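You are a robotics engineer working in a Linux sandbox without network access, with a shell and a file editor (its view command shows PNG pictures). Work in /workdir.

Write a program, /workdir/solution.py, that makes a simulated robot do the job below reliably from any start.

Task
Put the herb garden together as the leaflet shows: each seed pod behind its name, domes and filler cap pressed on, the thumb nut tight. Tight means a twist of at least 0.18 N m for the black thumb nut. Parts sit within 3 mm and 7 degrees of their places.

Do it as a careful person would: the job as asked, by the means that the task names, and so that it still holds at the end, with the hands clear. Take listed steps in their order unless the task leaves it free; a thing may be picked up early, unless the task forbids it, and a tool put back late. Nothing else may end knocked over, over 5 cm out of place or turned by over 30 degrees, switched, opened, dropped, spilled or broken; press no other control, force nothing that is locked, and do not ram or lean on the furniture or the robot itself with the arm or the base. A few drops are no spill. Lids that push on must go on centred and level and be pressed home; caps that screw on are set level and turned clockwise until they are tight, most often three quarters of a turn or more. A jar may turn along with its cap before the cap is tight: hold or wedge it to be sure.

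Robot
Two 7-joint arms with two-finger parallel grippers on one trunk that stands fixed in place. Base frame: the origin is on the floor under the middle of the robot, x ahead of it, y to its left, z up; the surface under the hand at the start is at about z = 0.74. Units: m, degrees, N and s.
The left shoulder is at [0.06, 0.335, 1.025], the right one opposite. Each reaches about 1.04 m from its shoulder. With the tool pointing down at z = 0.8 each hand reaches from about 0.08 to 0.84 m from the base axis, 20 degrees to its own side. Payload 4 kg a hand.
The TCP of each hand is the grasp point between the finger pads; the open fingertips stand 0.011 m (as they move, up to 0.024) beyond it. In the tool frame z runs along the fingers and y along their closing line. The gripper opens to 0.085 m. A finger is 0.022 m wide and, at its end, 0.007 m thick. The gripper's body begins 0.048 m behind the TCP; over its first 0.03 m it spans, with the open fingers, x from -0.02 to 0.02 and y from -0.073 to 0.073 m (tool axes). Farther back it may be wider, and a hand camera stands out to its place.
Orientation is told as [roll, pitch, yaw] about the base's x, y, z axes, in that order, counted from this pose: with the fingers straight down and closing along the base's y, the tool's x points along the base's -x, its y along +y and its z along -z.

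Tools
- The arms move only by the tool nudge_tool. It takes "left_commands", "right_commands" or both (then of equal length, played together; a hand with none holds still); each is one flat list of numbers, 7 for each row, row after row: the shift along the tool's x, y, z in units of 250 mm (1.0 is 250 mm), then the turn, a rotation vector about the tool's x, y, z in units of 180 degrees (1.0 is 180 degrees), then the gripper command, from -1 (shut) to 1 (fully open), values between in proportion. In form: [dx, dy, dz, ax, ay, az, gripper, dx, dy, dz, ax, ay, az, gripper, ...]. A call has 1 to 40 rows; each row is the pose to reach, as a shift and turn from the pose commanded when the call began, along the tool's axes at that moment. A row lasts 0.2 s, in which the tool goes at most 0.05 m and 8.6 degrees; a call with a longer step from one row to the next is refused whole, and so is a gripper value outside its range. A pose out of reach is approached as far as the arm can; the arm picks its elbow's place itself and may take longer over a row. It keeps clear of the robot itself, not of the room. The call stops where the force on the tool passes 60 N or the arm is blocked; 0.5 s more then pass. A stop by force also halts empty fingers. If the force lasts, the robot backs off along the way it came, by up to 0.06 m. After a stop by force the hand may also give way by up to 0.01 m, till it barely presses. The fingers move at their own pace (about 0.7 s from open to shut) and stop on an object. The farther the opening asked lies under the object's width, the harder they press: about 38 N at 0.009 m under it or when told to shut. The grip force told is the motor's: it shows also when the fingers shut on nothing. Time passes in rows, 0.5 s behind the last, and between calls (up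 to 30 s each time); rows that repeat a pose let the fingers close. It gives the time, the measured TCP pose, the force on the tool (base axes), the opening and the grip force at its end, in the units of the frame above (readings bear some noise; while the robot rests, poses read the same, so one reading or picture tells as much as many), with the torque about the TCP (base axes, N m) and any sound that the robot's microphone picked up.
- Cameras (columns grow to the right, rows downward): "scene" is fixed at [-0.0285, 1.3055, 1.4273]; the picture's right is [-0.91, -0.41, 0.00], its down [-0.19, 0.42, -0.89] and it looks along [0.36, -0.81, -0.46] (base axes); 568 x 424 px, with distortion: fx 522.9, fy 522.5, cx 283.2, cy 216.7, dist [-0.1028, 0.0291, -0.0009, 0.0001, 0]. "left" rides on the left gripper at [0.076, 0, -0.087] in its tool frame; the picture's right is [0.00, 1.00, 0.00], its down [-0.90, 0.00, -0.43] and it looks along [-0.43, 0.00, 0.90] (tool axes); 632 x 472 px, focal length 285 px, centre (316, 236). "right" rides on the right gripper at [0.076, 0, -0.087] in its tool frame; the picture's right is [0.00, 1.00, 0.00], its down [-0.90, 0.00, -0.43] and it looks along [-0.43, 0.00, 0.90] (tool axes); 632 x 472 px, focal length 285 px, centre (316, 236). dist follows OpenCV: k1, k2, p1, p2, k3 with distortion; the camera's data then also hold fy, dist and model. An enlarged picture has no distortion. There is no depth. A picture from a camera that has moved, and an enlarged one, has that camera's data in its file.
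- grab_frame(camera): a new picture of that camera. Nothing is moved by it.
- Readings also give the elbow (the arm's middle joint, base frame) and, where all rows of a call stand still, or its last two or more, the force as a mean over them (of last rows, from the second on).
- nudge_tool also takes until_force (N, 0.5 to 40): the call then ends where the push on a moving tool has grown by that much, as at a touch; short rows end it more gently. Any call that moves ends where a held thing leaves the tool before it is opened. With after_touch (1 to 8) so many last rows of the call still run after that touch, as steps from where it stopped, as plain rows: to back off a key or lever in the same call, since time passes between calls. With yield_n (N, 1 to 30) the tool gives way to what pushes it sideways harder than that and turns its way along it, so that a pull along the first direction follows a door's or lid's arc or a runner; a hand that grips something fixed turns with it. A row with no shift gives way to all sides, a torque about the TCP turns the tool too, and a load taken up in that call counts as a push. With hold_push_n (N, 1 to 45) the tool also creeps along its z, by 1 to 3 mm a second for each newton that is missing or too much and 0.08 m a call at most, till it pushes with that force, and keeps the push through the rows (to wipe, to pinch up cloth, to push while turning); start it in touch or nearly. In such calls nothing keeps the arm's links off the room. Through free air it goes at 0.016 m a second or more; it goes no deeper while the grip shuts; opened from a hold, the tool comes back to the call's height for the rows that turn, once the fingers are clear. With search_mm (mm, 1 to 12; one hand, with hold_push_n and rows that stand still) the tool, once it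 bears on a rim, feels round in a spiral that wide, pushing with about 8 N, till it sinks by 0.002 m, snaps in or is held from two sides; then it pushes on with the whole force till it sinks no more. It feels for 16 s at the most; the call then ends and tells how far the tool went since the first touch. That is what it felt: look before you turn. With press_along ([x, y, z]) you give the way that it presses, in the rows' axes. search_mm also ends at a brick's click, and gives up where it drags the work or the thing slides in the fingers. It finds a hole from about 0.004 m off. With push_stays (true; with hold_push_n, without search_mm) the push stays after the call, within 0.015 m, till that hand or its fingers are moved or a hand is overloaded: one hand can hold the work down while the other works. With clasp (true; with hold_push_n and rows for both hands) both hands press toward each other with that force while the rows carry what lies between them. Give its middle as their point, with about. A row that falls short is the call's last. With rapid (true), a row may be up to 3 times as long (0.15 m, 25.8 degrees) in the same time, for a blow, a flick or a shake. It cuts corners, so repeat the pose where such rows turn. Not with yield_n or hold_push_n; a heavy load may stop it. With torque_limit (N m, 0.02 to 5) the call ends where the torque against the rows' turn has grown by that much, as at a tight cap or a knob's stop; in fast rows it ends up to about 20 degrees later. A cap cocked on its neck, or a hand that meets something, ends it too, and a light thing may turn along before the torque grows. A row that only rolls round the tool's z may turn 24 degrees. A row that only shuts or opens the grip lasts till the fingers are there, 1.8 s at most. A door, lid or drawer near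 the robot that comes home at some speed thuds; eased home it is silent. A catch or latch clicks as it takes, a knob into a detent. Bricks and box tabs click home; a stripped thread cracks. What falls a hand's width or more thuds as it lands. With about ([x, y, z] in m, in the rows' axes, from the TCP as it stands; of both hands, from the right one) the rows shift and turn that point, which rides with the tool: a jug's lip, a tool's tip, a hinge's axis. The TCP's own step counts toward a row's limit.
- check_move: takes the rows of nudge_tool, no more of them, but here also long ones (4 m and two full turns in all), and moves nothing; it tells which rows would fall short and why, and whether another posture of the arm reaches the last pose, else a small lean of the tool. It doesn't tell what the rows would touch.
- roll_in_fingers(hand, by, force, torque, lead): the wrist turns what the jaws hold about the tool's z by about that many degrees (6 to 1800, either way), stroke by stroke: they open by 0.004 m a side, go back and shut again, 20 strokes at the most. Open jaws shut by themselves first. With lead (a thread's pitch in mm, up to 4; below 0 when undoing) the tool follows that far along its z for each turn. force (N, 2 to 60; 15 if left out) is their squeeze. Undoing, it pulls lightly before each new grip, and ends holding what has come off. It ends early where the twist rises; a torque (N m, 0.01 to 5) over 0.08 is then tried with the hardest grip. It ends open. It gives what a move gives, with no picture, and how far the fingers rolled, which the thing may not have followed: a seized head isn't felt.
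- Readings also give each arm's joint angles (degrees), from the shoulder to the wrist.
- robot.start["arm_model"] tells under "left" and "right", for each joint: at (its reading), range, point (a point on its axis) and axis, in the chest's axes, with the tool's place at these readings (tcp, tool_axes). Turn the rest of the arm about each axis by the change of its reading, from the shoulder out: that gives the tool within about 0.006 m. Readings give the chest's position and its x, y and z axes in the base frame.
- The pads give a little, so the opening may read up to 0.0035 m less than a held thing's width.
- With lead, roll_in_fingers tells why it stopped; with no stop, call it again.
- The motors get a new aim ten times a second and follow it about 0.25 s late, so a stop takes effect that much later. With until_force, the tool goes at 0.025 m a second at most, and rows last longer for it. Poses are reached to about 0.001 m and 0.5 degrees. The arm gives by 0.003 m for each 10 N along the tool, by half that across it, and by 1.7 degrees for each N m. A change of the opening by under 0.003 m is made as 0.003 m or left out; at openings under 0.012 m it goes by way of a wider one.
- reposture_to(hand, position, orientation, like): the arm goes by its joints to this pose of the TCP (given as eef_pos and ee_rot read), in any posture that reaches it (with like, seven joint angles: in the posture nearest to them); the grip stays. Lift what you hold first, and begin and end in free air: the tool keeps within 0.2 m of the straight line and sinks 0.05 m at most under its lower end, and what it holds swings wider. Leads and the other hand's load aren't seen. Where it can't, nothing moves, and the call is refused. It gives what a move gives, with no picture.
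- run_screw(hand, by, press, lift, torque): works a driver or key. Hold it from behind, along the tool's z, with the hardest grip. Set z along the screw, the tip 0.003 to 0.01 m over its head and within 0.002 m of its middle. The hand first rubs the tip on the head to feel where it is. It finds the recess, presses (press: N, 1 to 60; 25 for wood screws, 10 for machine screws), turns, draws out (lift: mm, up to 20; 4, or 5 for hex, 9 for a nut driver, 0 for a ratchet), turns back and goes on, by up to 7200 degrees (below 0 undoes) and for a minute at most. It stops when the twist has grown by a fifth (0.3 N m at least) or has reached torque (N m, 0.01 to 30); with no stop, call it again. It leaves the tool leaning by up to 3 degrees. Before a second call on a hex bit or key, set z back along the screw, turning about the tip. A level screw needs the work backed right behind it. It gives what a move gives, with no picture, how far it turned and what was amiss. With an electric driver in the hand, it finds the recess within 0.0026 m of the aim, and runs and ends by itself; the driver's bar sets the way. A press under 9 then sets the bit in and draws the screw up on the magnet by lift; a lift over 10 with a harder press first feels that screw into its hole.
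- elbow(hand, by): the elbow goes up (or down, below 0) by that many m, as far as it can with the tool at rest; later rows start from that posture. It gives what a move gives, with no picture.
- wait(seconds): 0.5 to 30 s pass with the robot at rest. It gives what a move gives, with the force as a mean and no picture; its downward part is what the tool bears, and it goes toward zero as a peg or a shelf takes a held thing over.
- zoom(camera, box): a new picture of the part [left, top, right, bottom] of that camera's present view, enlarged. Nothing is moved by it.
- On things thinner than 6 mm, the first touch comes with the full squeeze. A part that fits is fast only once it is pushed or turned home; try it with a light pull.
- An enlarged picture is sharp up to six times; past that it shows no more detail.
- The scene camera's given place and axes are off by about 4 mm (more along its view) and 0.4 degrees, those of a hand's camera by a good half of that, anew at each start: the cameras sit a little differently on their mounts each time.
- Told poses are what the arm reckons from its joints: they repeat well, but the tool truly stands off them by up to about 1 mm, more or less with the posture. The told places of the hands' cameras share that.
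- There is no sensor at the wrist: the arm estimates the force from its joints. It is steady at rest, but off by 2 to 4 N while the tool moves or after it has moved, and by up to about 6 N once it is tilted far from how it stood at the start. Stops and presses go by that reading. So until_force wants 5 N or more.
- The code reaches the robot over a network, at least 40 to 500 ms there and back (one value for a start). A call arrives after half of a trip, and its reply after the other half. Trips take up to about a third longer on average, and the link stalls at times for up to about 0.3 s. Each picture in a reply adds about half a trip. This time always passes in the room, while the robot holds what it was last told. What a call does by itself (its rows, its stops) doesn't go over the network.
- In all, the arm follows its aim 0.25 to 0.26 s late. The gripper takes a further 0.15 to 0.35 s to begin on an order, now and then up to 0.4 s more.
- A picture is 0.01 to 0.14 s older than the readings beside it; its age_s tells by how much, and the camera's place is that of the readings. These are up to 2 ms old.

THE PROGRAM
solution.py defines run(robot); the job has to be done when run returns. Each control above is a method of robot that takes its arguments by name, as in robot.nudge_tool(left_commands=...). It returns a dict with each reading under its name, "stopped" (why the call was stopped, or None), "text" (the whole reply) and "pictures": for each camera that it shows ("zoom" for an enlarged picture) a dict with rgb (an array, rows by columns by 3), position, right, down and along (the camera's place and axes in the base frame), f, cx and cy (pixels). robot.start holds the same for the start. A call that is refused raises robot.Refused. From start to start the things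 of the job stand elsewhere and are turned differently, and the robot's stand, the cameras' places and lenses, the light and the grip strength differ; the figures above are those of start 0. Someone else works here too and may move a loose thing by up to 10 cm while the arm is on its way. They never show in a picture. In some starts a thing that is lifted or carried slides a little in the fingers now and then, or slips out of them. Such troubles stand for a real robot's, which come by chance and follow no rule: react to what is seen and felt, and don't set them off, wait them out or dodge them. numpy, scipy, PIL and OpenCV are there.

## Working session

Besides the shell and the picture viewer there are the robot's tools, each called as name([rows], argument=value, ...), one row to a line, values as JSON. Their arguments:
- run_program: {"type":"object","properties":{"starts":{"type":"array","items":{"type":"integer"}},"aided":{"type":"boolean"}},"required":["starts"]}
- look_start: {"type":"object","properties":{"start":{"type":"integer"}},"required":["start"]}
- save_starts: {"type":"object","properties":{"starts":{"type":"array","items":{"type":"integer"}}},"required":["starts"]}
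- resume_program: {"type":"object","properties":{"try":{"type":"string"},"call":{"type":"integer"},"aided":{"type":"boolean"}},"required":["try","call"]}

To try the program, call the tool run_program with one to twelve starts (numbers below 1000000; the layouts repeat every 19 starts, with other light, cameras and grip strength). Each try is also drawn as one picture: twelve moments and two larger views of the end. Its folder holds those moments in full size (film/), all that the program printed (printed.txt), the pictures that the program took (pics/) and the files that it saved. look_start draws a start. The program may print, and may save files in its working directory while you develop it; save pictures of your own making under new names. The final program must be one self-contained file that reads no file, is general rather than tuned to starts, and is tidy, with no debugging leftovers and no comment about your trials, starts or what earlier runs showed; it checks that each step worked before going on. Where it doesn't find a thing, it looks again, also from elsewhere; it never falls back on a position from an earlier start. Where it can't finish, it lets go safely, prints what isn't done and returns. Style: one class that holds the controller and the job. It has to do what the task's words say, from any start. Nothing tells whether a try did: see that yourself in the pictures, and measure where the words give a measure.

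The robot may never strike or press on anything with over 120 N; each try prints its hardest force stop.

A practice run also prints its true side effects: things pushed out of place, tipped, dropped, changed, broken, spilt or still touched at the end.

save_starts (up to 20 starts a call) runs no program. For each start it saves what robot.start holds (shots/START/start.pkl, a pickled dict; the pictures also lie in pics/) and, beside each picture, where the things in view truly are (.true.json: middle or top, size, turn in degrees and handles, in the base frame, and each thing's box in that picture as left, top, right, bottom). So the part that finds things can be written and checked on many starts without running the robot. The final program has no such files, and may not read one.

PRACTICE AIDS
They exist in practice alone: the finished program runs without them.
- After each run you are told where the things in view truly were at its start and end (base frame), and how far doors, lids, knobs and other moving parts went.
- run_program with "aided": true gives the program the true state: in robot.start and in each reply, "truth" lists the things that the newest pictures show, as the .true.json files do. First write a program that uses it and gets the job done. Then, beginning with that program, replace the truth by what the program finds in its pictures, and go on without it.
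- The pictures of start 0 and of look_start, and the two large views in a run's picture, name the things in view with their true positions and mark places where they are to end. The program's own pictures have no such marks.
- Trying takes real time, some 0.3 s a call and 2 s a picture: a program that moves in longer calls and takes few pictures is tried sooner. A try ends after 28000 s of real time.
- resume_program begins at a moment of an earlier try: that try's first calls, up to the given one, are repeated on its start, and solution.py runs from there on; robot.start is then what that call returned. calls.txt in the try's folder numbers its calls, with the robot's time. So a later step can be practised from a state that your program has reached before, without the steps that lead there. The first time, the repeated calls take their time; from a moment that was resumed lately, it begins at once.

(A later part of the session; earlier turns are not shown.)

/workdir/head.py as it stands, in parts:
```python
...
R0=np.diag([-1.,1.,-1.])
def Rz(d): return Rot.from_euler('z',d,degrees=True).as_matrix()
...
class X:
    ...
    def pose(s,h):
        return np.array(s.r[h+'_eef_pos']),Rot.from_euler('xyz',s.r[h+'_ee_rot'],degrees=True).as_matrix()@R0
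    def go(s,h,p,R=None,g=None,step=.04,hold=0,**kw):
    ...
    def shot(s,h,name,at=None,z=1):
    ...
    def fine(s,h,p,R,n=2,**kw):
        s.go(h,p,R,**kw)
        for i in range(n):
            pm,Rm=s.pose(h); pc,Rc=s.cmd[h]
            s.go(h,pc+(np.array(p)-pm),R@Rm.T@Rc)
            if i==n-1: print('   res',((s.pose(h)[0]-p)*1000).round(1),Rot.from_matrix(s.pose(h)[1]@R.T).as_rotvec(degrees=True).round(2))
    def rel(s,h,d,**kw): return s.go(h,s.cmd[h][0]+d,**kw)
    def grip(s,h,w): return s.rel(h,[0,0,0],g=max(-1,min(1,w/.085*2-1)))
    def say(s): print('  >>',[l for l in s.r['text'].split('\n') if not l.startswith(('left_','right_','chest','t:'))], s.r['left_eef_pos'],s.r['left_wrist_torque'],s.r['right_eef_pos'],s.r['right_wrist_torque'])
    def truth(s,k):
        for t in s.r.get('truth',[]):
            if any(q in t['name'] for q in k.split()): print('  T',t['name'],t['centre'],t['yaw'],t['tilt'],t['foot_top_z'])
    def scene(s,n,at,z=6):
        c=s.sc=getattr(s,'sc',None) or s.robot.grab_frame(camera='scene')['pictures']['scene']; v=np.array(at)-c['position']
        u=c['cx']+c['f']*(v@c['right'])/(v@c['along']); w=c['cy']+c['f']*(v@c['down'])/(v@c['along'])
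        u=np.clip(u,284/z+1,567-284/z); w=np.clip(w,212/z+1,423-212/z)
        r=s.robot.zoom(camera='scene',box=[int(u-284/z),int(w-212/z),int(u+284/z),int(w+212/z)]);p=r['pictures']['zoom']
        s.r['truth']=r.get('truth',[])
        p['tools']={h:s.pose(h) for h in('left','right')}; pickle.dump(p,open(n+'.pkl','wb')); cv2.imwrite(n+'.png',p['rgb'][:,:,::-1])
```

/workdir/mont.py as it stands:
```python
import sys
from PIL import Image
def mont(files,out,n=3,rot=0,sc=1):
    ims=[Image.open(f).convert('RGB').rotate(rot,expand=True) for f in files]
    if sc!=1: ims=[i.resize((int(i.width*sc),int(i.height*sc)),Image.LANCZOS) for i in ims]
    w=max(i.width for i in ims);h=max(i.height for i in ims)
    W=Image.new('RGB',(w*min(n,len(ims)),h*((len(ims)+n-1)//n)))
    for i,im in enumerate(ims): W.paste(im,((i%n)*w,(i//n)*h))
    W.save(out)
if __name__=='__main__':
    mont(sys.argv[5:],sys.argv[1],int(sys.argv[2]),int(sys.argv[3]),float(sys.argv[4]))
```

View /workdir/v/a.png

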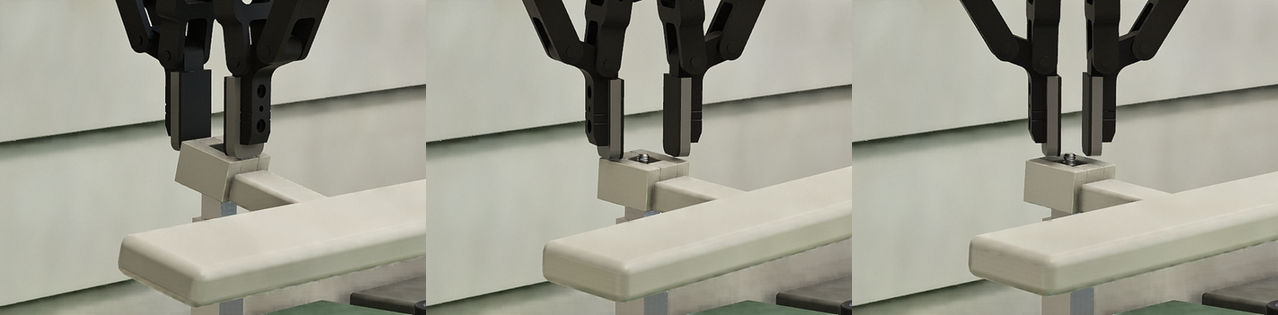

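View /workdir/runs/009_start3/film.png

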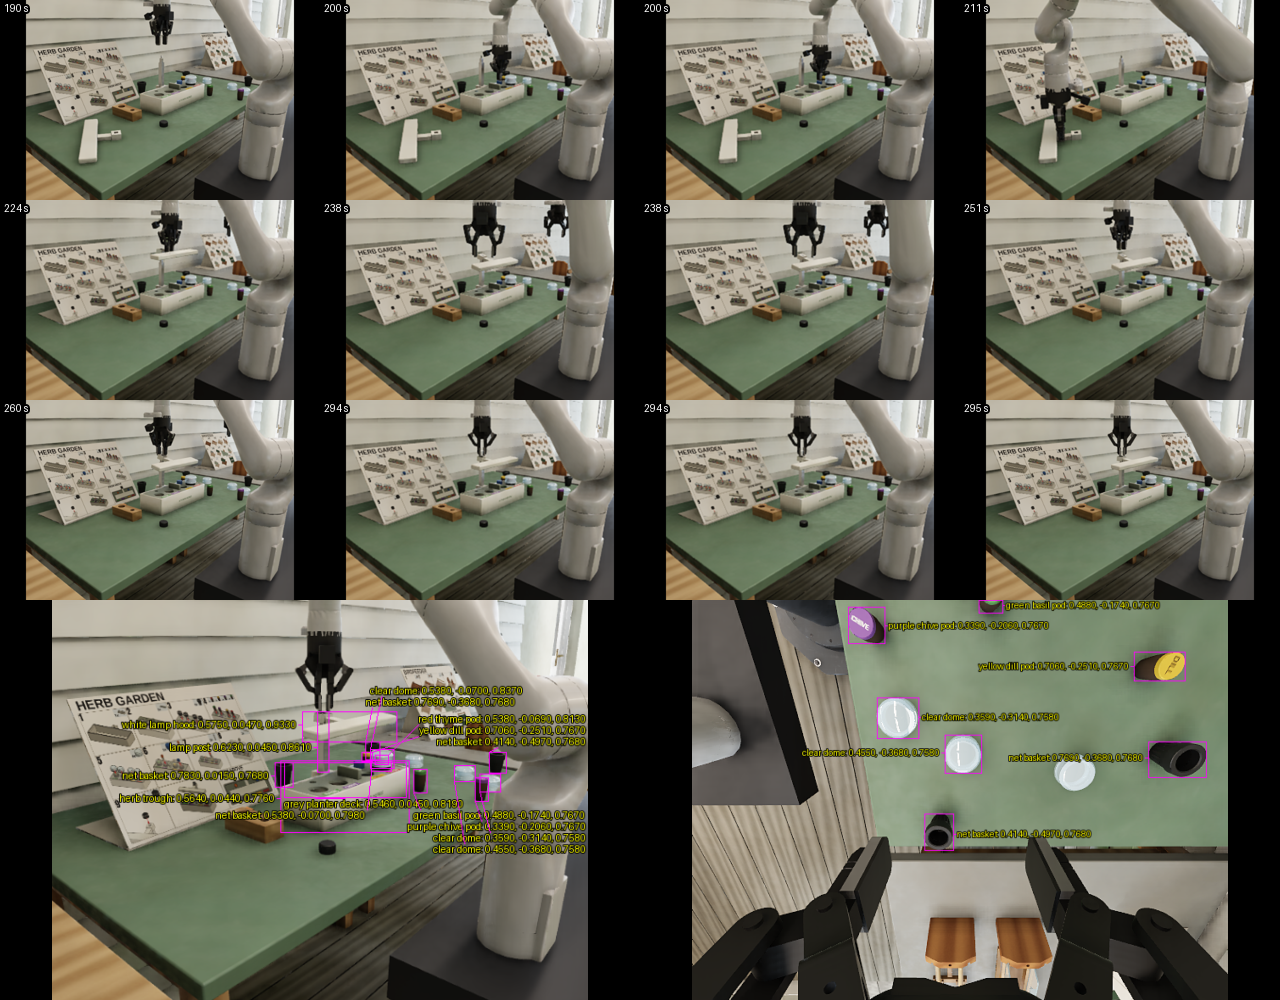

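```bash
cd /workdir; ls runs/009_start3/film runs/009_start3/pics | head -40; sed -n '152,170p' runs/009_start3/calls.txt
```

```text
runs/009_start3/film:
00_190s.png
01_200s.png
02_200s.png
03_211s.png
04_224s.png
05_238s.png
06_238s.png
07_251s.png
08_260s.png
09_294s.png
10_294s.png
11_295s.png

runs/009_start3/pics:
194_scene.json
194_scene.png
195_zoom.json
195_zoom.png
198_zoom.json
198_zoom.png
201_zoom.json
201_zoom.png
152 248.8 s nudge_tool
153 250.7 s nudge_tool
154 251.8 s nudge_tool
155 255.1 s nudge_tool
156 256.2 s nudge_tool
157 257.3 s nudge_tool
158 260.0 s nudge_tool
159 260.4 s grab_frame
160 260.9 s zoom
161 266.5 s nudge_tool
162 268.4 s nudge_tool
163 268.8 s zoom
164 293.8 s roll_in_fingers
165 294.2 s zoom
```

```bash
cd /workdir; cat > e7.py <<'EOF'
def run(robot):
    x=X(robot); L='left'; Q='right'
    if abs(robot.start['left_eef_pos'][0]-.4319)<.001:
        x.go(Q,[.45,-.35,1.05]); R=Rz(85)@R0
        x.go(L,[.612,.119,.95],R,g=.5); x.go(L,[.612,.119,.81]); x.grip(L,.028)
        x.rel(L,[0,.035,0],step=.01,hold=1); x.rel(L,[0,.035,0],step=.01,hold=1); x.rel(L,[-.02,0,0],step=.01,hold=1)
        x.go(L,x.cmd[L][0],Rz(100)@R0,hold=1)
        x.grip(L,.06); x.rel(L,[0,0,.15]); x.shot(L,'a1'); x.truth('trough')
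        return
    x.go(Q,[.45,-.35,1.05]); R=Rz(180)@R0
    x.go(L,[.55,.25,1.0],Rz(90)@R0,g=0)
    x.go(L,[.62,.295,.98],R,g=0)
    x.fine(L,[.62,.295,.895],R,1)
    x.grip(L,.005); x.rel(L,[0,0,.085])
    x.go(L,[.623,.045,.98],R)
    x.fine(L,[.623,.045,.968],R,1)
    x.rel(L,[0,0,-.08],step=.004,until_force=8)
    x.grip(L,.04); x.rel(L,[0,0,.08])
    x.go(L,[.5,.3,1.0],Rz(110)@R0); Rh=Rz(53.4)@R0
    x.go(L,[.502,.483,.9],Rh,g=0)
    x.fine(L,[.502,.483,.7665],Rh,1)
    x.grip(L,.012); x.rel(L,[0,0,.23])
    x.go(L,[.577,.045,.9965],R)
    x.fine(L,[.577,.045,.984],R,1)
    x.rel(L,[0,0,-.045],step=.003,until_force=6)
    x.grip(L,.04); x.rel(L,[0,0,.05]); x.shot(L,'a1',[.622,.045,.95],3); x.truth('hood post')
    x.go(L,[.4206,.2709,.99],Rz(120)@R0,g=.2)
    x.fine(L,[.4206,.2709,.768],Rz(120)@R0,1)
    x.grip(L,.026); x.rel(L,[0,0,.225]); x.go(L,[.55,.1,.993],R); R=Rz(270)@R0
    x.go(L,[.621,.045,.993],R)
    x.fine(L,[.621,.045,.986],R,1)
    x.rel(L,[0,0,-.02],step=.002,until_force=5)
    x.scene('a2',[.624,.045,.95],6); x.truth('hood post nut')
    def turn(deg,**kw):
        n=int(abs(deg)/20); rows=[]
        for k in range(1,n+1): rows+=[0,0,0,0,0,deg*k/n/180,x.g[L]]
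        x.r=robot.nudge_tool(left_commands=rows,**kw); x.say(); print(x.r['t'],x.r['left_ee_rot'],x.r['left_ft_force'],x.r['left_joint angles'][6]); x.cmd[L]=x.pose(L)
    turn(100,hold_push_n=5,torque_limit=.3)
    turn(160,hold_push_n=5,torque_limit=.3)
    x.scene('a3',[.624,.045,.95],6); x.truth('hood post nut')
    x.r=robot.roll_in_fingers(hand=L,by=1080,lead=2.0,torque=.3,force=20); x.say(); print(x.r['t'],x.r['left_finger_gap'],time.time()-T0)
    x.scene('a4',[.624,.045,.95],6); x.truth('hood post nut')
EOF
cat head.py e7.py > solution.py
```

```text
(no output)
```

run_program(starts=[3,12], aided=true)

```text
start 3: the program ran to its end; ended at 149 s after 43 calls; force stops 0; side effects: none; picture: runs/010_start3/film.png
truly, at the start (base frame, m): herb trough middle [0.563, 0.045, 0.776], turned -90.0 degrees; grey planter deck middle [0.394, 0.053, 0.755], turned -84.0 degrees; net basket middle [0.414, -0.497, 0.768], turned 133.0 degrees; green basil pod middle [0.488, -0.174, 0.767], turned -73.0 degrees; net basket middle [0.783, 0.015, 0.768], turned 66.0 degrees; purple chive pod middle [0.339, -0.206, 0.767], turned -31.0 degrees; net basket middle [0.769, -0.368, 0.768], turned 70.0 degrees; yellow dill pod middle [0.706, -0.251, 0.767], turned -107.0 degrees; net basket middle [0.607, -0.2, 0.768], turned -134.0 degrees; red thyme pod middle [0.47, -0.283, 0.767], turned 131.0 degrees; orange dipstick middle [0.623, 0.239, 0.775], turned -139.0 degrees; lamp post middle [0.62, 0.295, 0.836], turned -90.0 degrees; white lamp hood middle [0.502, 0.483, 0.75], turned 143.0 degrees; clear dome middle [0.359, -0.314, 0.758], turned -65.0 degrees; clear dome middle [0.455, -0.368, 0.758], turned 50.0 degrees; clear dome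 middle [0.546, -0.373, 0.758], turned -101.0 degrees
truly, at the end (base frame, m): herb trough middle [0.564, 0.045, 0.776], turned -90.0 degrees; grey planter deck middle [0.394, 0.053, 0.755], turned -84.0 degrees; net basket middle [0.414, -0.497, 0.768], turned 133.0 degrees; green basil pod middle [0.488, -0.174, 0.767], turned -73.0 degrees; net basket middle [0.783, 0.015, 0.768], turned 66.0 degrees; purple chive pod middle [0.339, -0.206, 0.767], turned -31.0 degrees; net basket middle [0.769, -0.368, 0.768], turned 70.0 degrees; yellow dill pod middle [0.706, -0.251, 0.767], turned -107.0 degrees; net basket middle [0.607, -0.2, 0.768], turned -134.0 degrees; red thyme pod middle [0.47, -0.283, 0.767], turned 131.0 degrees; orange dipstick middle [0.623, 0.239, 0.775], turned -139.0 degrees; lamp post middle [0.622, 0.045, 0.861], turned -90.0 degrees; white lamp hood middle [0.574, 0.045, 0.927], turned -90.0 degrees; clear dome middle [0.359, -0.314, 0.758], turned -65.0 degrees; clear dome middle [0.455, -0.368, 0.758], turned 50.0 degrees; clear dome middle [0.546, -0.373, 0.758], turned -101.0 degrees
l [0.55   0.2494 1.0003] F [-0.7, 0.8, -1.4] gap 0.042 0.1  t 5.0 rt 8 []
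l [0.6201 0.2941 0.9804] F [-1.3, 1.4, 0.3] gap 0.042 0.0  t 8.3 rt 14 []
   res [-0.9  0.1 -1. ] [-0.3 -0.1  0.3]
l [0.6194 0.2951 0.8942] F [-0.3, 1.0, -1.0] gap 0.0181 44.7  t 12.5 rt 22 []
   res [-0.2  0.  -1.1] [-0.1 -0.1 -0.1]
l [0.6232 0.0447 0.9183] F [0.4, 0.1, 0.0] gap 0.0181 44.8 d): the force on the tool changed by as much as was asked; the  t 22.4 rt 44 []
l [0.6231 0.0448 0.9182] F [0.3, 0.3, -0.9] gap 0.0399 0.1  t 24.1 rt 48 []
l [0.5004 0.4829 0.8999] F [-0.4, -0.9, -1.6] gap 0.0428 0.0  t 32.2 rt 62 []
   res [-0.7  0.7 -0.9] [-0.16  0.12 -0.1 ]
l [0.5012 0.4835 0.7656] F [-1.0, 0.0, -0.9] gap 0.0239 45.2  t 37.3 rt 72 []
   res [ 0.3 -1.2  1.3] [-0.3  0.1  0.1]
l [0.5779 0.0442 0.9461] F [-0.3, 0.2, 0.4] gap 0.0239 44.8 d): the force on the tool changed by as much as was asked; the  t 52.1 rt 113 []
l [0.5771 0.0449 0.9457] F [-1.1, -0.2, -0.9] gap 0.0399 0.1  t 53.7 rt 117 []
  T lamp post [0.622, 0.045, 0.861] -90.0 1 [0.77, 0.951]
  T white lamp hood [0.574, 0.045, 0.929] -90.0 4 [0.914, 0.943]
l [0.4205 0.2717 0.9906] F [0.7, 0.2, 0.8] gap 0.0512 0.1  t 58.4 rt 124 []
   res [0.4 0.3 0.4] [ 0.01 -0.22  0.  ]
l [0.4215 0.2713 0.7684] F [-1.8, 1.4, -0.8] gap 0.0292 17.3  t 63.1 rt 132 []
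   res [0.5 0.3 0.2] [0.1 0.2 0. ]
l [0.6214 0.045  0.9759] F [-0.1, -0.7, -1.7] gap 0.0292 17.3 ): the force on the tool changed by as much as was asked; the c t 77.1 rt 176 []
  T lamp post [0.623, 0.045, 0.863] -90.0 1 [0.773, 0.954]
  T white lamp hood [0.576, 0.045, 0.93] -90.0 3 [0.916, 0.945]
  >> ["left joints allow a turn about the tool's z of: [210.0, -170.0]"] [0.6219, 0.0453, 0.9736] [-0.05, -0.3, 0.2] [0.4493, -0.35, 1.05] [0.46, 0.32, -0.02]
82.0 [0.1, 0.5, 169.8] [-0.8, 0.9, 4.5] -17.5
  >> ["left joints allow a turn about the tool's z of: [50.0, -330.0]"] [0.6218, 0.0446, 0.9731] [-0.03, -0.19, 0.1] [0.4493, -0.3501, 1.05] [0.47, 0.35, -0.01]
87.0 [-0.2, -0.3, 9.7] [-0.1, -0.9, 4.3] 132.0
  T lamp post [0.623, 0.045, 0.86] -92.0 0 [0.77, 0.951]
  T white lamp hood [0.577, 0.046, 0.928] -92.0 3 [0.915, 0.941]
  >> ['fingers rolled: 750.0', 'strokes: 5'] [0.6214, 0.0457, 0.9719] [-0.22, -0.17, 0.17] [0.4495, -0.3501, 1.0499] [0.19, 0.18, 0.08]
148.6 0.0441 344.44600677490234
  T lamp post [0.622, 0.045, 0.861] -90.0 1 [0.77, 0.951]
  T white lamp hood [0.574, 0.045, 0.927] -90.0 4 [0.913, 0.942]

start 12: the program ran to its end; ended at 18 s after 11 calls; force stops 0; side effects: none; picture: runs/010_start12/film.png
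truly, at the start (base frame, m): herb trough middle [0.607, 0.059, 0.776], turned -5.0 degrees; grey planter deck middle [0.33, 0.095, 0.755], turned -83.0 degrees; net basket middle [0.497, -0.436, 0.768], turned 41.0 degrees; green basil pod middle [0.63, -0.086, 0.767], turned -113.0 degrees; net basket middle [0.49, -0.111, 0.768], turned -106.0 degrees; purple chive pod middle [0.306, -0.159, 0.767], turned -76.0 degrees; net basket middle [0.684, -0.249, 0.768], turned 145.0 degrees; yellow dill pod middle [0.46, -0.209, 0.767], turned -111.0 degrees; net basket middle [0.689, -0.372, 0.768], turned -177.0 degrees; red thyme pod middle [0.388, -0.178, 0.767], turned -53.0 degrees; orange dipstick middle [0.485, 0.221, 0.775], turned 82.0 degrees; lamp post middle [0.57, 0.345, 0.836], turned -90.0 degrees; white lamp hood middle [0.513, 0.504, 0.75], turned 168.0 degrees; clear dome middle [0.307, -0.243, 0.758], turned -94.0 degrees; clear dome middle [0.396, -0.299, 0.758], turned -108.0 degrees; clear dome middle [0.537, -0.207, 0.758], turned -178.0 degrees
truly, at the end (base frame, m): herb trough middle [0.595, 0.126, 0.776], turned 5.0 degrees; grey planter deck middle [0.33, 0.095, 0.755], turned -83.0 degrees; net basket middle [0.497, -0.436, 0.768], turned 41.0 degrees; green basil pod middle [0.63, -0.086, 0.767], turned -113.0 degrees; net basket middle [0.49, -0.111, 0.768], turned -106.0 degrees; purple chive pod middle [0.306, -0.159, 0.767], turned -76.0 degrees; net basket middle [0.684, -0.249, 0.768], turned 145.0 degrees; yellow dill pod middle [0.46, -0.209, 0.767], turned -111.0 degrees; net basket middle [0.689, -0.372, 0.768], turned -177.0 degrees; red thyme pod middle [0.388, -0.178, 0.767], turned -53.0 degrees; orange dipstick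 middle [0.485, 0.221, 0.775], turned 82.0 degrees; lamp post middle [0.57, 0.345, 0.836], turned -90.0 degrees; white lamp hood middle [0.513, 0.504, 0.75], turned 168.0 degrees; clear dome middle [0.307, -0.243, 0.758], turned -94.0 degrees; clear dome middle [0.396, -0.299, 0.758], turned -108.0 degrees; clear dome middle [0.537, -0.207, 0.758], turned -178.0 degrees
l [0.6121 0.119  0.9509] F [1.3, 0.4, 0.6] gap 0.0644 0.1  t 4.6 rt 7 []
l [0.6126 0.1193 0.8099] F [1.2, 0.4, 0.2] gap 0.0368 31.2  t 7.7 rt 14 []
l [0.6104 0.15   0.808 ] F [0.9, -6.5, -0.2] gap 0.0368 30.5  t 9.5 rt 19 []
l [0.6096 0.1869 0.8063] F [1.1, -6.7, -0.2] gap 0.0368 31.2  t 11.2 rt 25 []
l [0.5931 0.1911 0.8068] F [6.0, -1.4, -1.0] gap 0.0368 31.6  t 12.8 rt 30 []
l [0.5896 0.1886 0.8062] F [-2.2, -1.4, -0.5] gap 0.0388 36.5  t 14.1 rt 33 []
l [0.5921 0.1892 0.8106] F [0.5, -0.3, 0.9] gap 0.0601 0.1  t 15.7 rt 36 []
  T herb trough [0.595, 0.126, 0.776] 5.0 0 [0.74, 0.812]
```

```bash
cd /workdir; R=runs/010_start3; python3 mont.py v/a.png 4 0 .75 $R/[ab]?.png; tail -4 $R/calls.txt
```

```text
40 87.0 s nudge_tool
41 87.5 s zoom
42 148.6 s roll_in_fingers
43 149.0 s zoom
```

View /workdir/v/a.png

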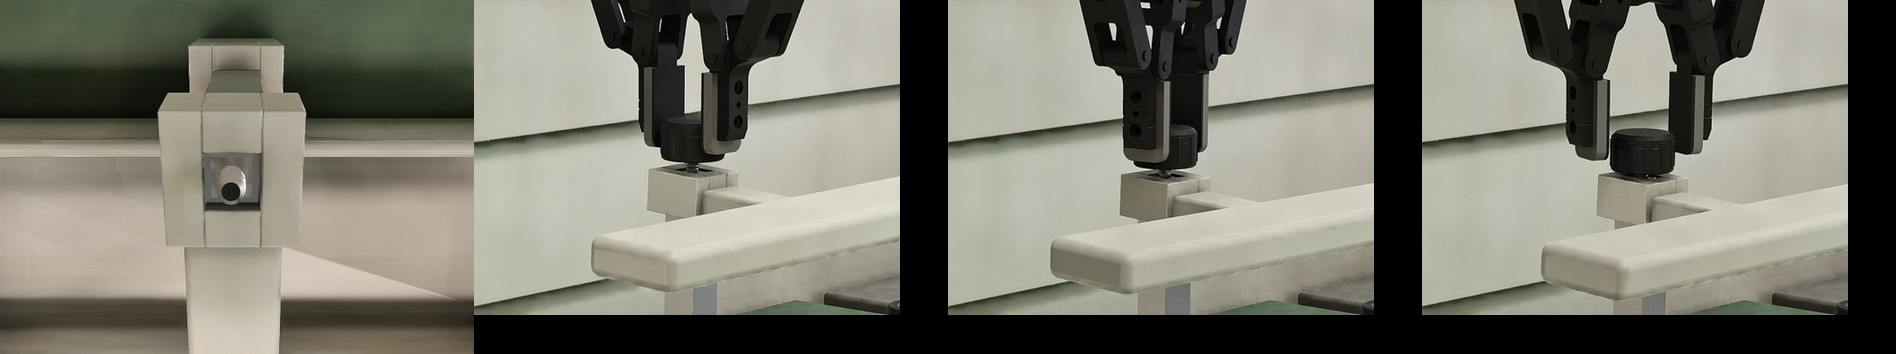

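```bash
cd /workdir; cat > e8.py <<'EOF'
def run(robot):
    x=X(robot); L='left'
    G=lambda w:w/.085*2-1
    def turn(deg,g,dz=0,step=24,**kw):
        n=int(np.ceil(abs(deg)/step)); rows=[]
        for k in range(1,n+1): rows+=[0,0,dz*k/n/.25,0,0,deg*k/n/180,g]
        x.r=robot.nudge_tool(left_commands=rows,**kw); r=x.r
        print(deg,r['t'],r['left_eef_pos'],r['left_ee_rot'],r['left_ft_force'],r['left_wrist_torque'],r['left_joint angles'][6],r['left_finger_gap'],r['left_grip_force'],(r['stopped'] or '')[:90],[l for l in r['text'].split('\n') if l.startswith('heard')]); x.cmd[L]=x.pose(L)
    x.scene('a0',[.624,.045,.95],6)
    for k in range(7):
        q=x.r['left_joint angles'][6]
        turn(-150-q,G(.042))
        x.r=robot.nudge_tool(left_commands=[0,0,0,0,0,0,G(.024)])
        turn(290,G(.024),.0007,torque_limit=.2)
        if x.r['stopped']: break
        x.r=robot.nudge_tool(left_commands=[0,0,0,0,0,0,G(.042)])
        if k in(1,3): x.scene('a%d'%k,[.624,.045,.95],6)
    x.scene('a5',[.624,.045,.95],6); x.truth('hood post nut trough')
    for k in range(9):
        turn(5,G(.018),0,step=2.5)
    x.scene('a6',[.624,.045,.95],6); x.truth('hood post nut trough')
    x.r=robot.nudge_tool(left_commands=[0,0,0,0,0,0,G(.042)])
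    x.scene('a7',[.624,.045,.95],6); x.truth('hood post nut trough')
EOF
cat head.py e8.py > solution.py
```

```text
(no output)
```

resume_program(try="runs/010_start3", call=43, aided=true)

```text
start 3: the program ran to its end; ended at 236 s after 36 calls; force stops 0; side effects: none; picture: runs/011_start3/film.png
truly, at the start (base frame, m): herb trough middle [0.563, 0.045, 0.776], turned -90.0 degrees; grey planter deck middle [0.394, 0.053, 0.755], turned -84.0 degrees; net basket middle [0.414, -0.497, 0.768], turned 133.0 degrees; green basil pod middle [0.488, -0.174, 0.767], turned -73.0 degrees; net basket middle [0.783, 0.015, 0.768], turned 66.0 degrees; purple chive pod middle [0.339, -0.206, 0.767], turned -31.0 degrees; net basket middle [0.769, -0.368, 0.768], turned 70.0 degrees; yellow dill pod middle [0.706, -0.251, 0.767], turned -107.0 degrees; net basket middle [0.607, -0.2, 0.768], turned -134.0 degrees; red thyme pod middle [0.47, -0.283, 0.767], turned 131.0 degrees; orange dipstick middle [0.623, 0.239, 0.775], turned -139.0 degrees; lamp post middle [0.62, 0.295, 0.836], turned -90.0 degrees; white lamp hood middle [0.502, 0.483, 0.75], turned 143.0 degrees; clear dome middle [0.359, -0.314, 0.758], turned -65.0 degrees; clear dome middle [0.455, -0.368, 0.758], turned 50.0 degrees; clear dome middle [0.546, -0.373, 0.758], turned -101.0 degrees
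truly, at the end (base frame, m): herb trough middle [0.564, 0.045, 0.776], turned -90.0 degrees; grey planter deck middle [0.394, 0.053, 0.755], turned -84.0 degrees; net basket middle [0.414, -0.497, 0.768], turned 133.0 degrees; green basil pod middle [0.488, -0.174, 0.767], turned -73.0 degrees; net basket middle [0.783, 0.015, 0.768], turned 66.0 degrees; purple chive pod middle [0.339, -0.206, 0.767], turned -31.0 degrees; net basket middle [0.769, -0.368, 0.768], turned 70.0 degrees; yellow dill pod middle [0.706, -0.251, 0.767], turned -107.0 degrees; net basket middle [0.607, -0.2, 0.768], turned -134.0 degrees; red thyme pod middle [0.47, -0.283, 0.767], turned 131.0 degrees; orange dipstick middle [0.623, 0.239, 0.775], turned -139.0 degrees; lamp post middle [0.622, 0.045, 0.861], turned -90.0 degrees; white lamp hood middle [0.574, 0.048, 0.929], turned -94.0 degrees; clear dome middle [0.359, -0.314, 0.758], turned -65.0 degrees; clear dome middle [0.455, -0.368, 0.758], turned 50.0 degrees; clear dome middle [0.546, -0.373, 0.758], turned -101.0 degrees
.6, 0.9, -1.4] [-0.17, -0.08, 0.22] -111.0 0.0424 0.0  []
290 178.7 [0.6212, 0.0451, 0.9706] [-0.1, -0.8, -6.4] [-0.9, 1.0, -0.1] [-0.34, -0.08, 0.04] 140.0 0.0296 26.7  []
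-289.9 186.2 [0.6212, 0.0452, 0.9709] [0.7, -0.2, -76.4] [-0.9, -0.7, -1.3] [0.01, -0.28, 0.09] -112.0 0.0424 0.0  []
290 196.1 [0.6219, 0.0447, 0.9693] [-0.1, -0.8, -6.7] [-1.1, -1.0, -0.4] [-0.14, -0.24, 0.1] 140.4 0.03 26.4  []
-290.2 203.2 [0.6209, 0.0449, 0.9698] [0.9, -0.2, -76.1] [-0.8, 1.2, -0.5] [-0.28, -0.3, 0.12] -111.7 0.042 0.1  []
290 210.8 [0.6213, 0.0453, 0.9686] [-0.1, -0.7, -6.4] [0.7, -1.1, -0.3] [-0.02, -0.05, 0.21] 137.9 0.0296 26.1  []
-287.8 218.2 [0.6215, 0.0447, 0.9694] [0.7, -0.4, -78.2] [-0.8, 0.3, 0.4] [-0.09, -0.22, 0.16] -107.7 0.0424 0.1  []
290 220.9 [0.6217, 0.0449, 0.969] [0.7, -0.2, -85.9] [0.9, 1.0, 0.2] [-0.2, -0.09, -0.18] -101.6 0.0296 25.3 stopped in row 2 (left hand): the torque grew by the amount asked; the commanded pose is n []
  T herb trough [0.564, 0.045, 0.776] -90.0 0 [0.74, 0.812]
  T lamp post [0.623, 0.045, 0.861] -88.0 1 [0.77, 0.951]
  T white lamp hood [0.576, 0.046, 0.93] -91.0 1 [0.919, 0.94]
5 222.8 [0.6217, 0.0447, 0.969] [0.7, -0.1, -90.3] [1.1, -0.9, -0.3] [0.11, -0.01, 0.16] -97.4 0.0296 44.0  []
5 224.1 [0.6221, 0.0447, 0.969] [0.6, -0.1, -95.0] [-0.1, 0.2, -0.7] [-0.2, -0.23, 0.35] -93.2 0.0296 44.4  []
5 225.3 [0.6218, 0.0449, 0.969] [0.7, -0.1, -99.9] [4.2, 0.4, -0.2] [-0.2, 0.04, 0.45] -88.5 0.0296 43.4  []
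5 226.6 [0.6219, 0.0449, 0.9689] [0.6, 0.1, -104.7] [2.4, -0.9, -0.2] [0.14, -0.23, 0.56] -84.1 0.0296 43.4  []
5 227.9 [0.6217, 0.0449, 0.9689] [0.8, 0.2, -109.9] [2.6, -1.0, -1.3] [-0.01, -0.24, 0.43] -79.1 0.0296 43.1  []
5 229.2 [0.622, 0.0449, 0.9689] [0.9, 0.3, -114.7] [2.0, 0.1, -0.7] [0.01, -0.23, 0.52] -74.6 0.0296 42.8  []
5 230.5 [0.6219, 0.0451, 0.9689] [1.0, 0.4, -119.6] [2.3, 1.2, 0.2] [-0.28, -0.36, 0.58] -69.9 0.0296 43.3  []
5 231.8 [0.6217, 0.0445, 0.9688] [0.7, 0.4, -124.7] [2.5, 1.1, -1.0] [-0.23, -0.18, 0.48] -65.4 0.0296 43.5  []
5 233.0 [0.6217, 0.0441, 0.9686] [0.7, 0.3, -129.4] [1.6, 1.2, 1.1] [-0.28, -0.02, 0.72] -60.9 0.0292 43.9  []
  T herb trough [0.564, 0.045, 0.776] -90.0 0 [0.74, 0.812]
  T lamp post [0.623, 0.045, 0.861] -94.0 0 [0.77, 0.951]
  T white lamp hood [0.577, 0.051, 0.93] -97.0 0 [0.919, 0.94]
  T herb trough [0.564, 0.045, 0.776] -90.0 0 [0.74, 0.812]
  T lamp post [0.622, 0.045, 0.861] -90.0 1 [0.77, 0.951]
  T white lamp hood [0.574, 0.048, 0.929] -94.0 1 [0.917, 0.941]
```

```bash
cd /workdir; R=$(ls -d runs/* | tail -1); echo $R; cat $R/printed.txt | cut -c1-250; python3 mont.py v/a.png 3 0 .75 $R/[ab]?.png
```

```text
runs/011_start3
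-311.1 156.5 [0.621, 0.0459, 0.972] [0.6, -0.2, -69.4] [-0.4, 0.6, 2.0] [-0.15, -0.11, 0.27] -119.6 0.0412 0.0  []
290 164.3 [0.6217, 0.045, 0.9711] [-0.3, -0.6, 0.5] [0.1, 0.6, -1.9] [-0.21, -0.16, 0.15] 133.2 0.0296 26.4  []
-283.1 171.1 [0.6208, 0.0449, 0.9715] [0.8, -0.1, -76.5] [-0.6, 0.9, -1.4] [-0.17, -0.08, 0.22] -111.0 0.0424 0.0  []
290 178.7 [0.6212, 0.0451, 0.9706] [-0.1, -0.8, -6.4] [-0.9, 1.0, -0.1] [-0.34, -0.08, 0.04] 140.0 0.0296 26.7  []
-289.9 186.2 [0.6212, 0.0452, 0.9709] [0.7, -0.2, -76.4] [-0.9, -0.7, -1.3] [0.01, -0.28, 0.09] -112.0 0.0424 0.0  []
290 196.1 [0.6219, 0.0447, 0.9693] [-0.1, -0.8, -6.7] [-1.1, -1.0, -0.4] [-0.14, -0.24, 0.1] 140.4 0.03 26.4  []
-290.2 203.2 [0.6209, 0.0449, 0.9698] [0.9, -0.2, -76.1] [-0.8, 1.2, -0.5] [-0.28, -0.3, 0.12] -111.7 0.042 0.1  []
290 210.8 [0.6213, 0.0453, 0.9686] [-0.1, -0.7, -6.4] [0.7, -1.1, -0.3] [-0.02, -0.05, 0.21] 137.9 0.0296 26.1  []
-287.8 218.2 [0.6215, 0.0447, 0.9694] [0.7, -0.4, -78.2] [-0.8, 0.3, 0.4] [-0.09, -0.22, 0.16] -107.7 0.0424 0.1  []
290 220.9 [0.6217, 0.0449, 0.969] [0.7, -0.2, -85.9] [0.9, 1.0, 0.2] [-0.2, -0.09, -0.18] -101.6 0.0296 25.3 stopped in row 2 (left hand): the torque grew by the amount asked; the commanded pose is n []
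  T herb trough [0.564, 0.045, 0.776] -90.0 0 [0.74, 0.812]
  T lamp post [0.623, 0.045, 0.861] -88.0 1 [0.77, 0.951]
  T white lamp hood [0.576, 0.046, 0.93] -91.0 1 [0.919, 0.94]
5 222.8 [0.6217, 0.0447, 0.969] [0.7, -0.1, -90.3] [1.1, -0.9, -0.3] [0.11, -0.01, 0.16] -97.4 0.0296 44.0  []
5 224.1 [0.6221, 0.0447, 0.969] [0.6, -0.1, -95.0] [-0.1, 0.2, -0.7] [-0.2, -0.23, 0.35] -93.2 0.0296 44.4  []
5 225.3 [0.6218, 0.0449, 0.969] [0.7, -0.1, -99.9] [4.2, 0.4, -0.2] [-0.2, 0.04, 0.45] -88.5 0.0296 43.4  []
5 226.6 [0.6219, 0.0449, 0.9689] [0.6, 0.1, -104.7] [2.4, -0.9, -0.2] [0.14, -0.23, 0.56] -84.1 0.0296 43.4  []
5 227.9 [0.6217, 0.0449, 0.9689] [0.8, 0.2, -109.9] [2.6, -1.0, -1.3] [-0.01, -0.24, 0.43] -79.1 0.0296 43.1  []
5 229.2 [0.622, 0.0449, 0.9689] [0.9, 0.3, -114.7] [2.0, 0.1, -0.7] [0.01, -0.23, 0.52] -74.6 0.0296 42.8  []
5 230.5 [0.6219, 0.0451, 0.9689] [1.0, 0.4, -119.6] [2.3, 1.2, 0.2] [-0.28, -0.36, 0.58] -69.9 0.0296 43.3  []
5 231.8 [0.6217, 0.0445, 0.9688] [0.7, 0.4, -124.7] [2.5, 1.1, -1.0] [-0.23, -0.18, 0.48] -65.4 0.0296 43.5  []
5 233.0 [0.6217, 0.0441, 0.9686] [0.7, 0.3, -129.4] [1.6, 1.2, 1.1] [-0.28, -0.02, 0.72] -60.9 0.0292 43.9  []
  T herb trough [0.564, 0.045, 0.776] -90.0 0 [0.74, 0.812]
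  T lamp post [0.623, 0.045, 0.861] -94.0 0 [0.77, 0.951]
  T white lamp hood [0.577, 0.051, 0.93] -97.0 0 [0.919, 0.94]
  T herb trough [0.564, 0.045, 0.776] -90.0 0 [0.74, 0.812]
  T lamp post [0.622, 0.045, 0.861] -90.0 1 [0.77, 0.951]
  T white lamp hood [0.574, 0.048, 0.929] -94.0 1 [0.917, 0.941]
```

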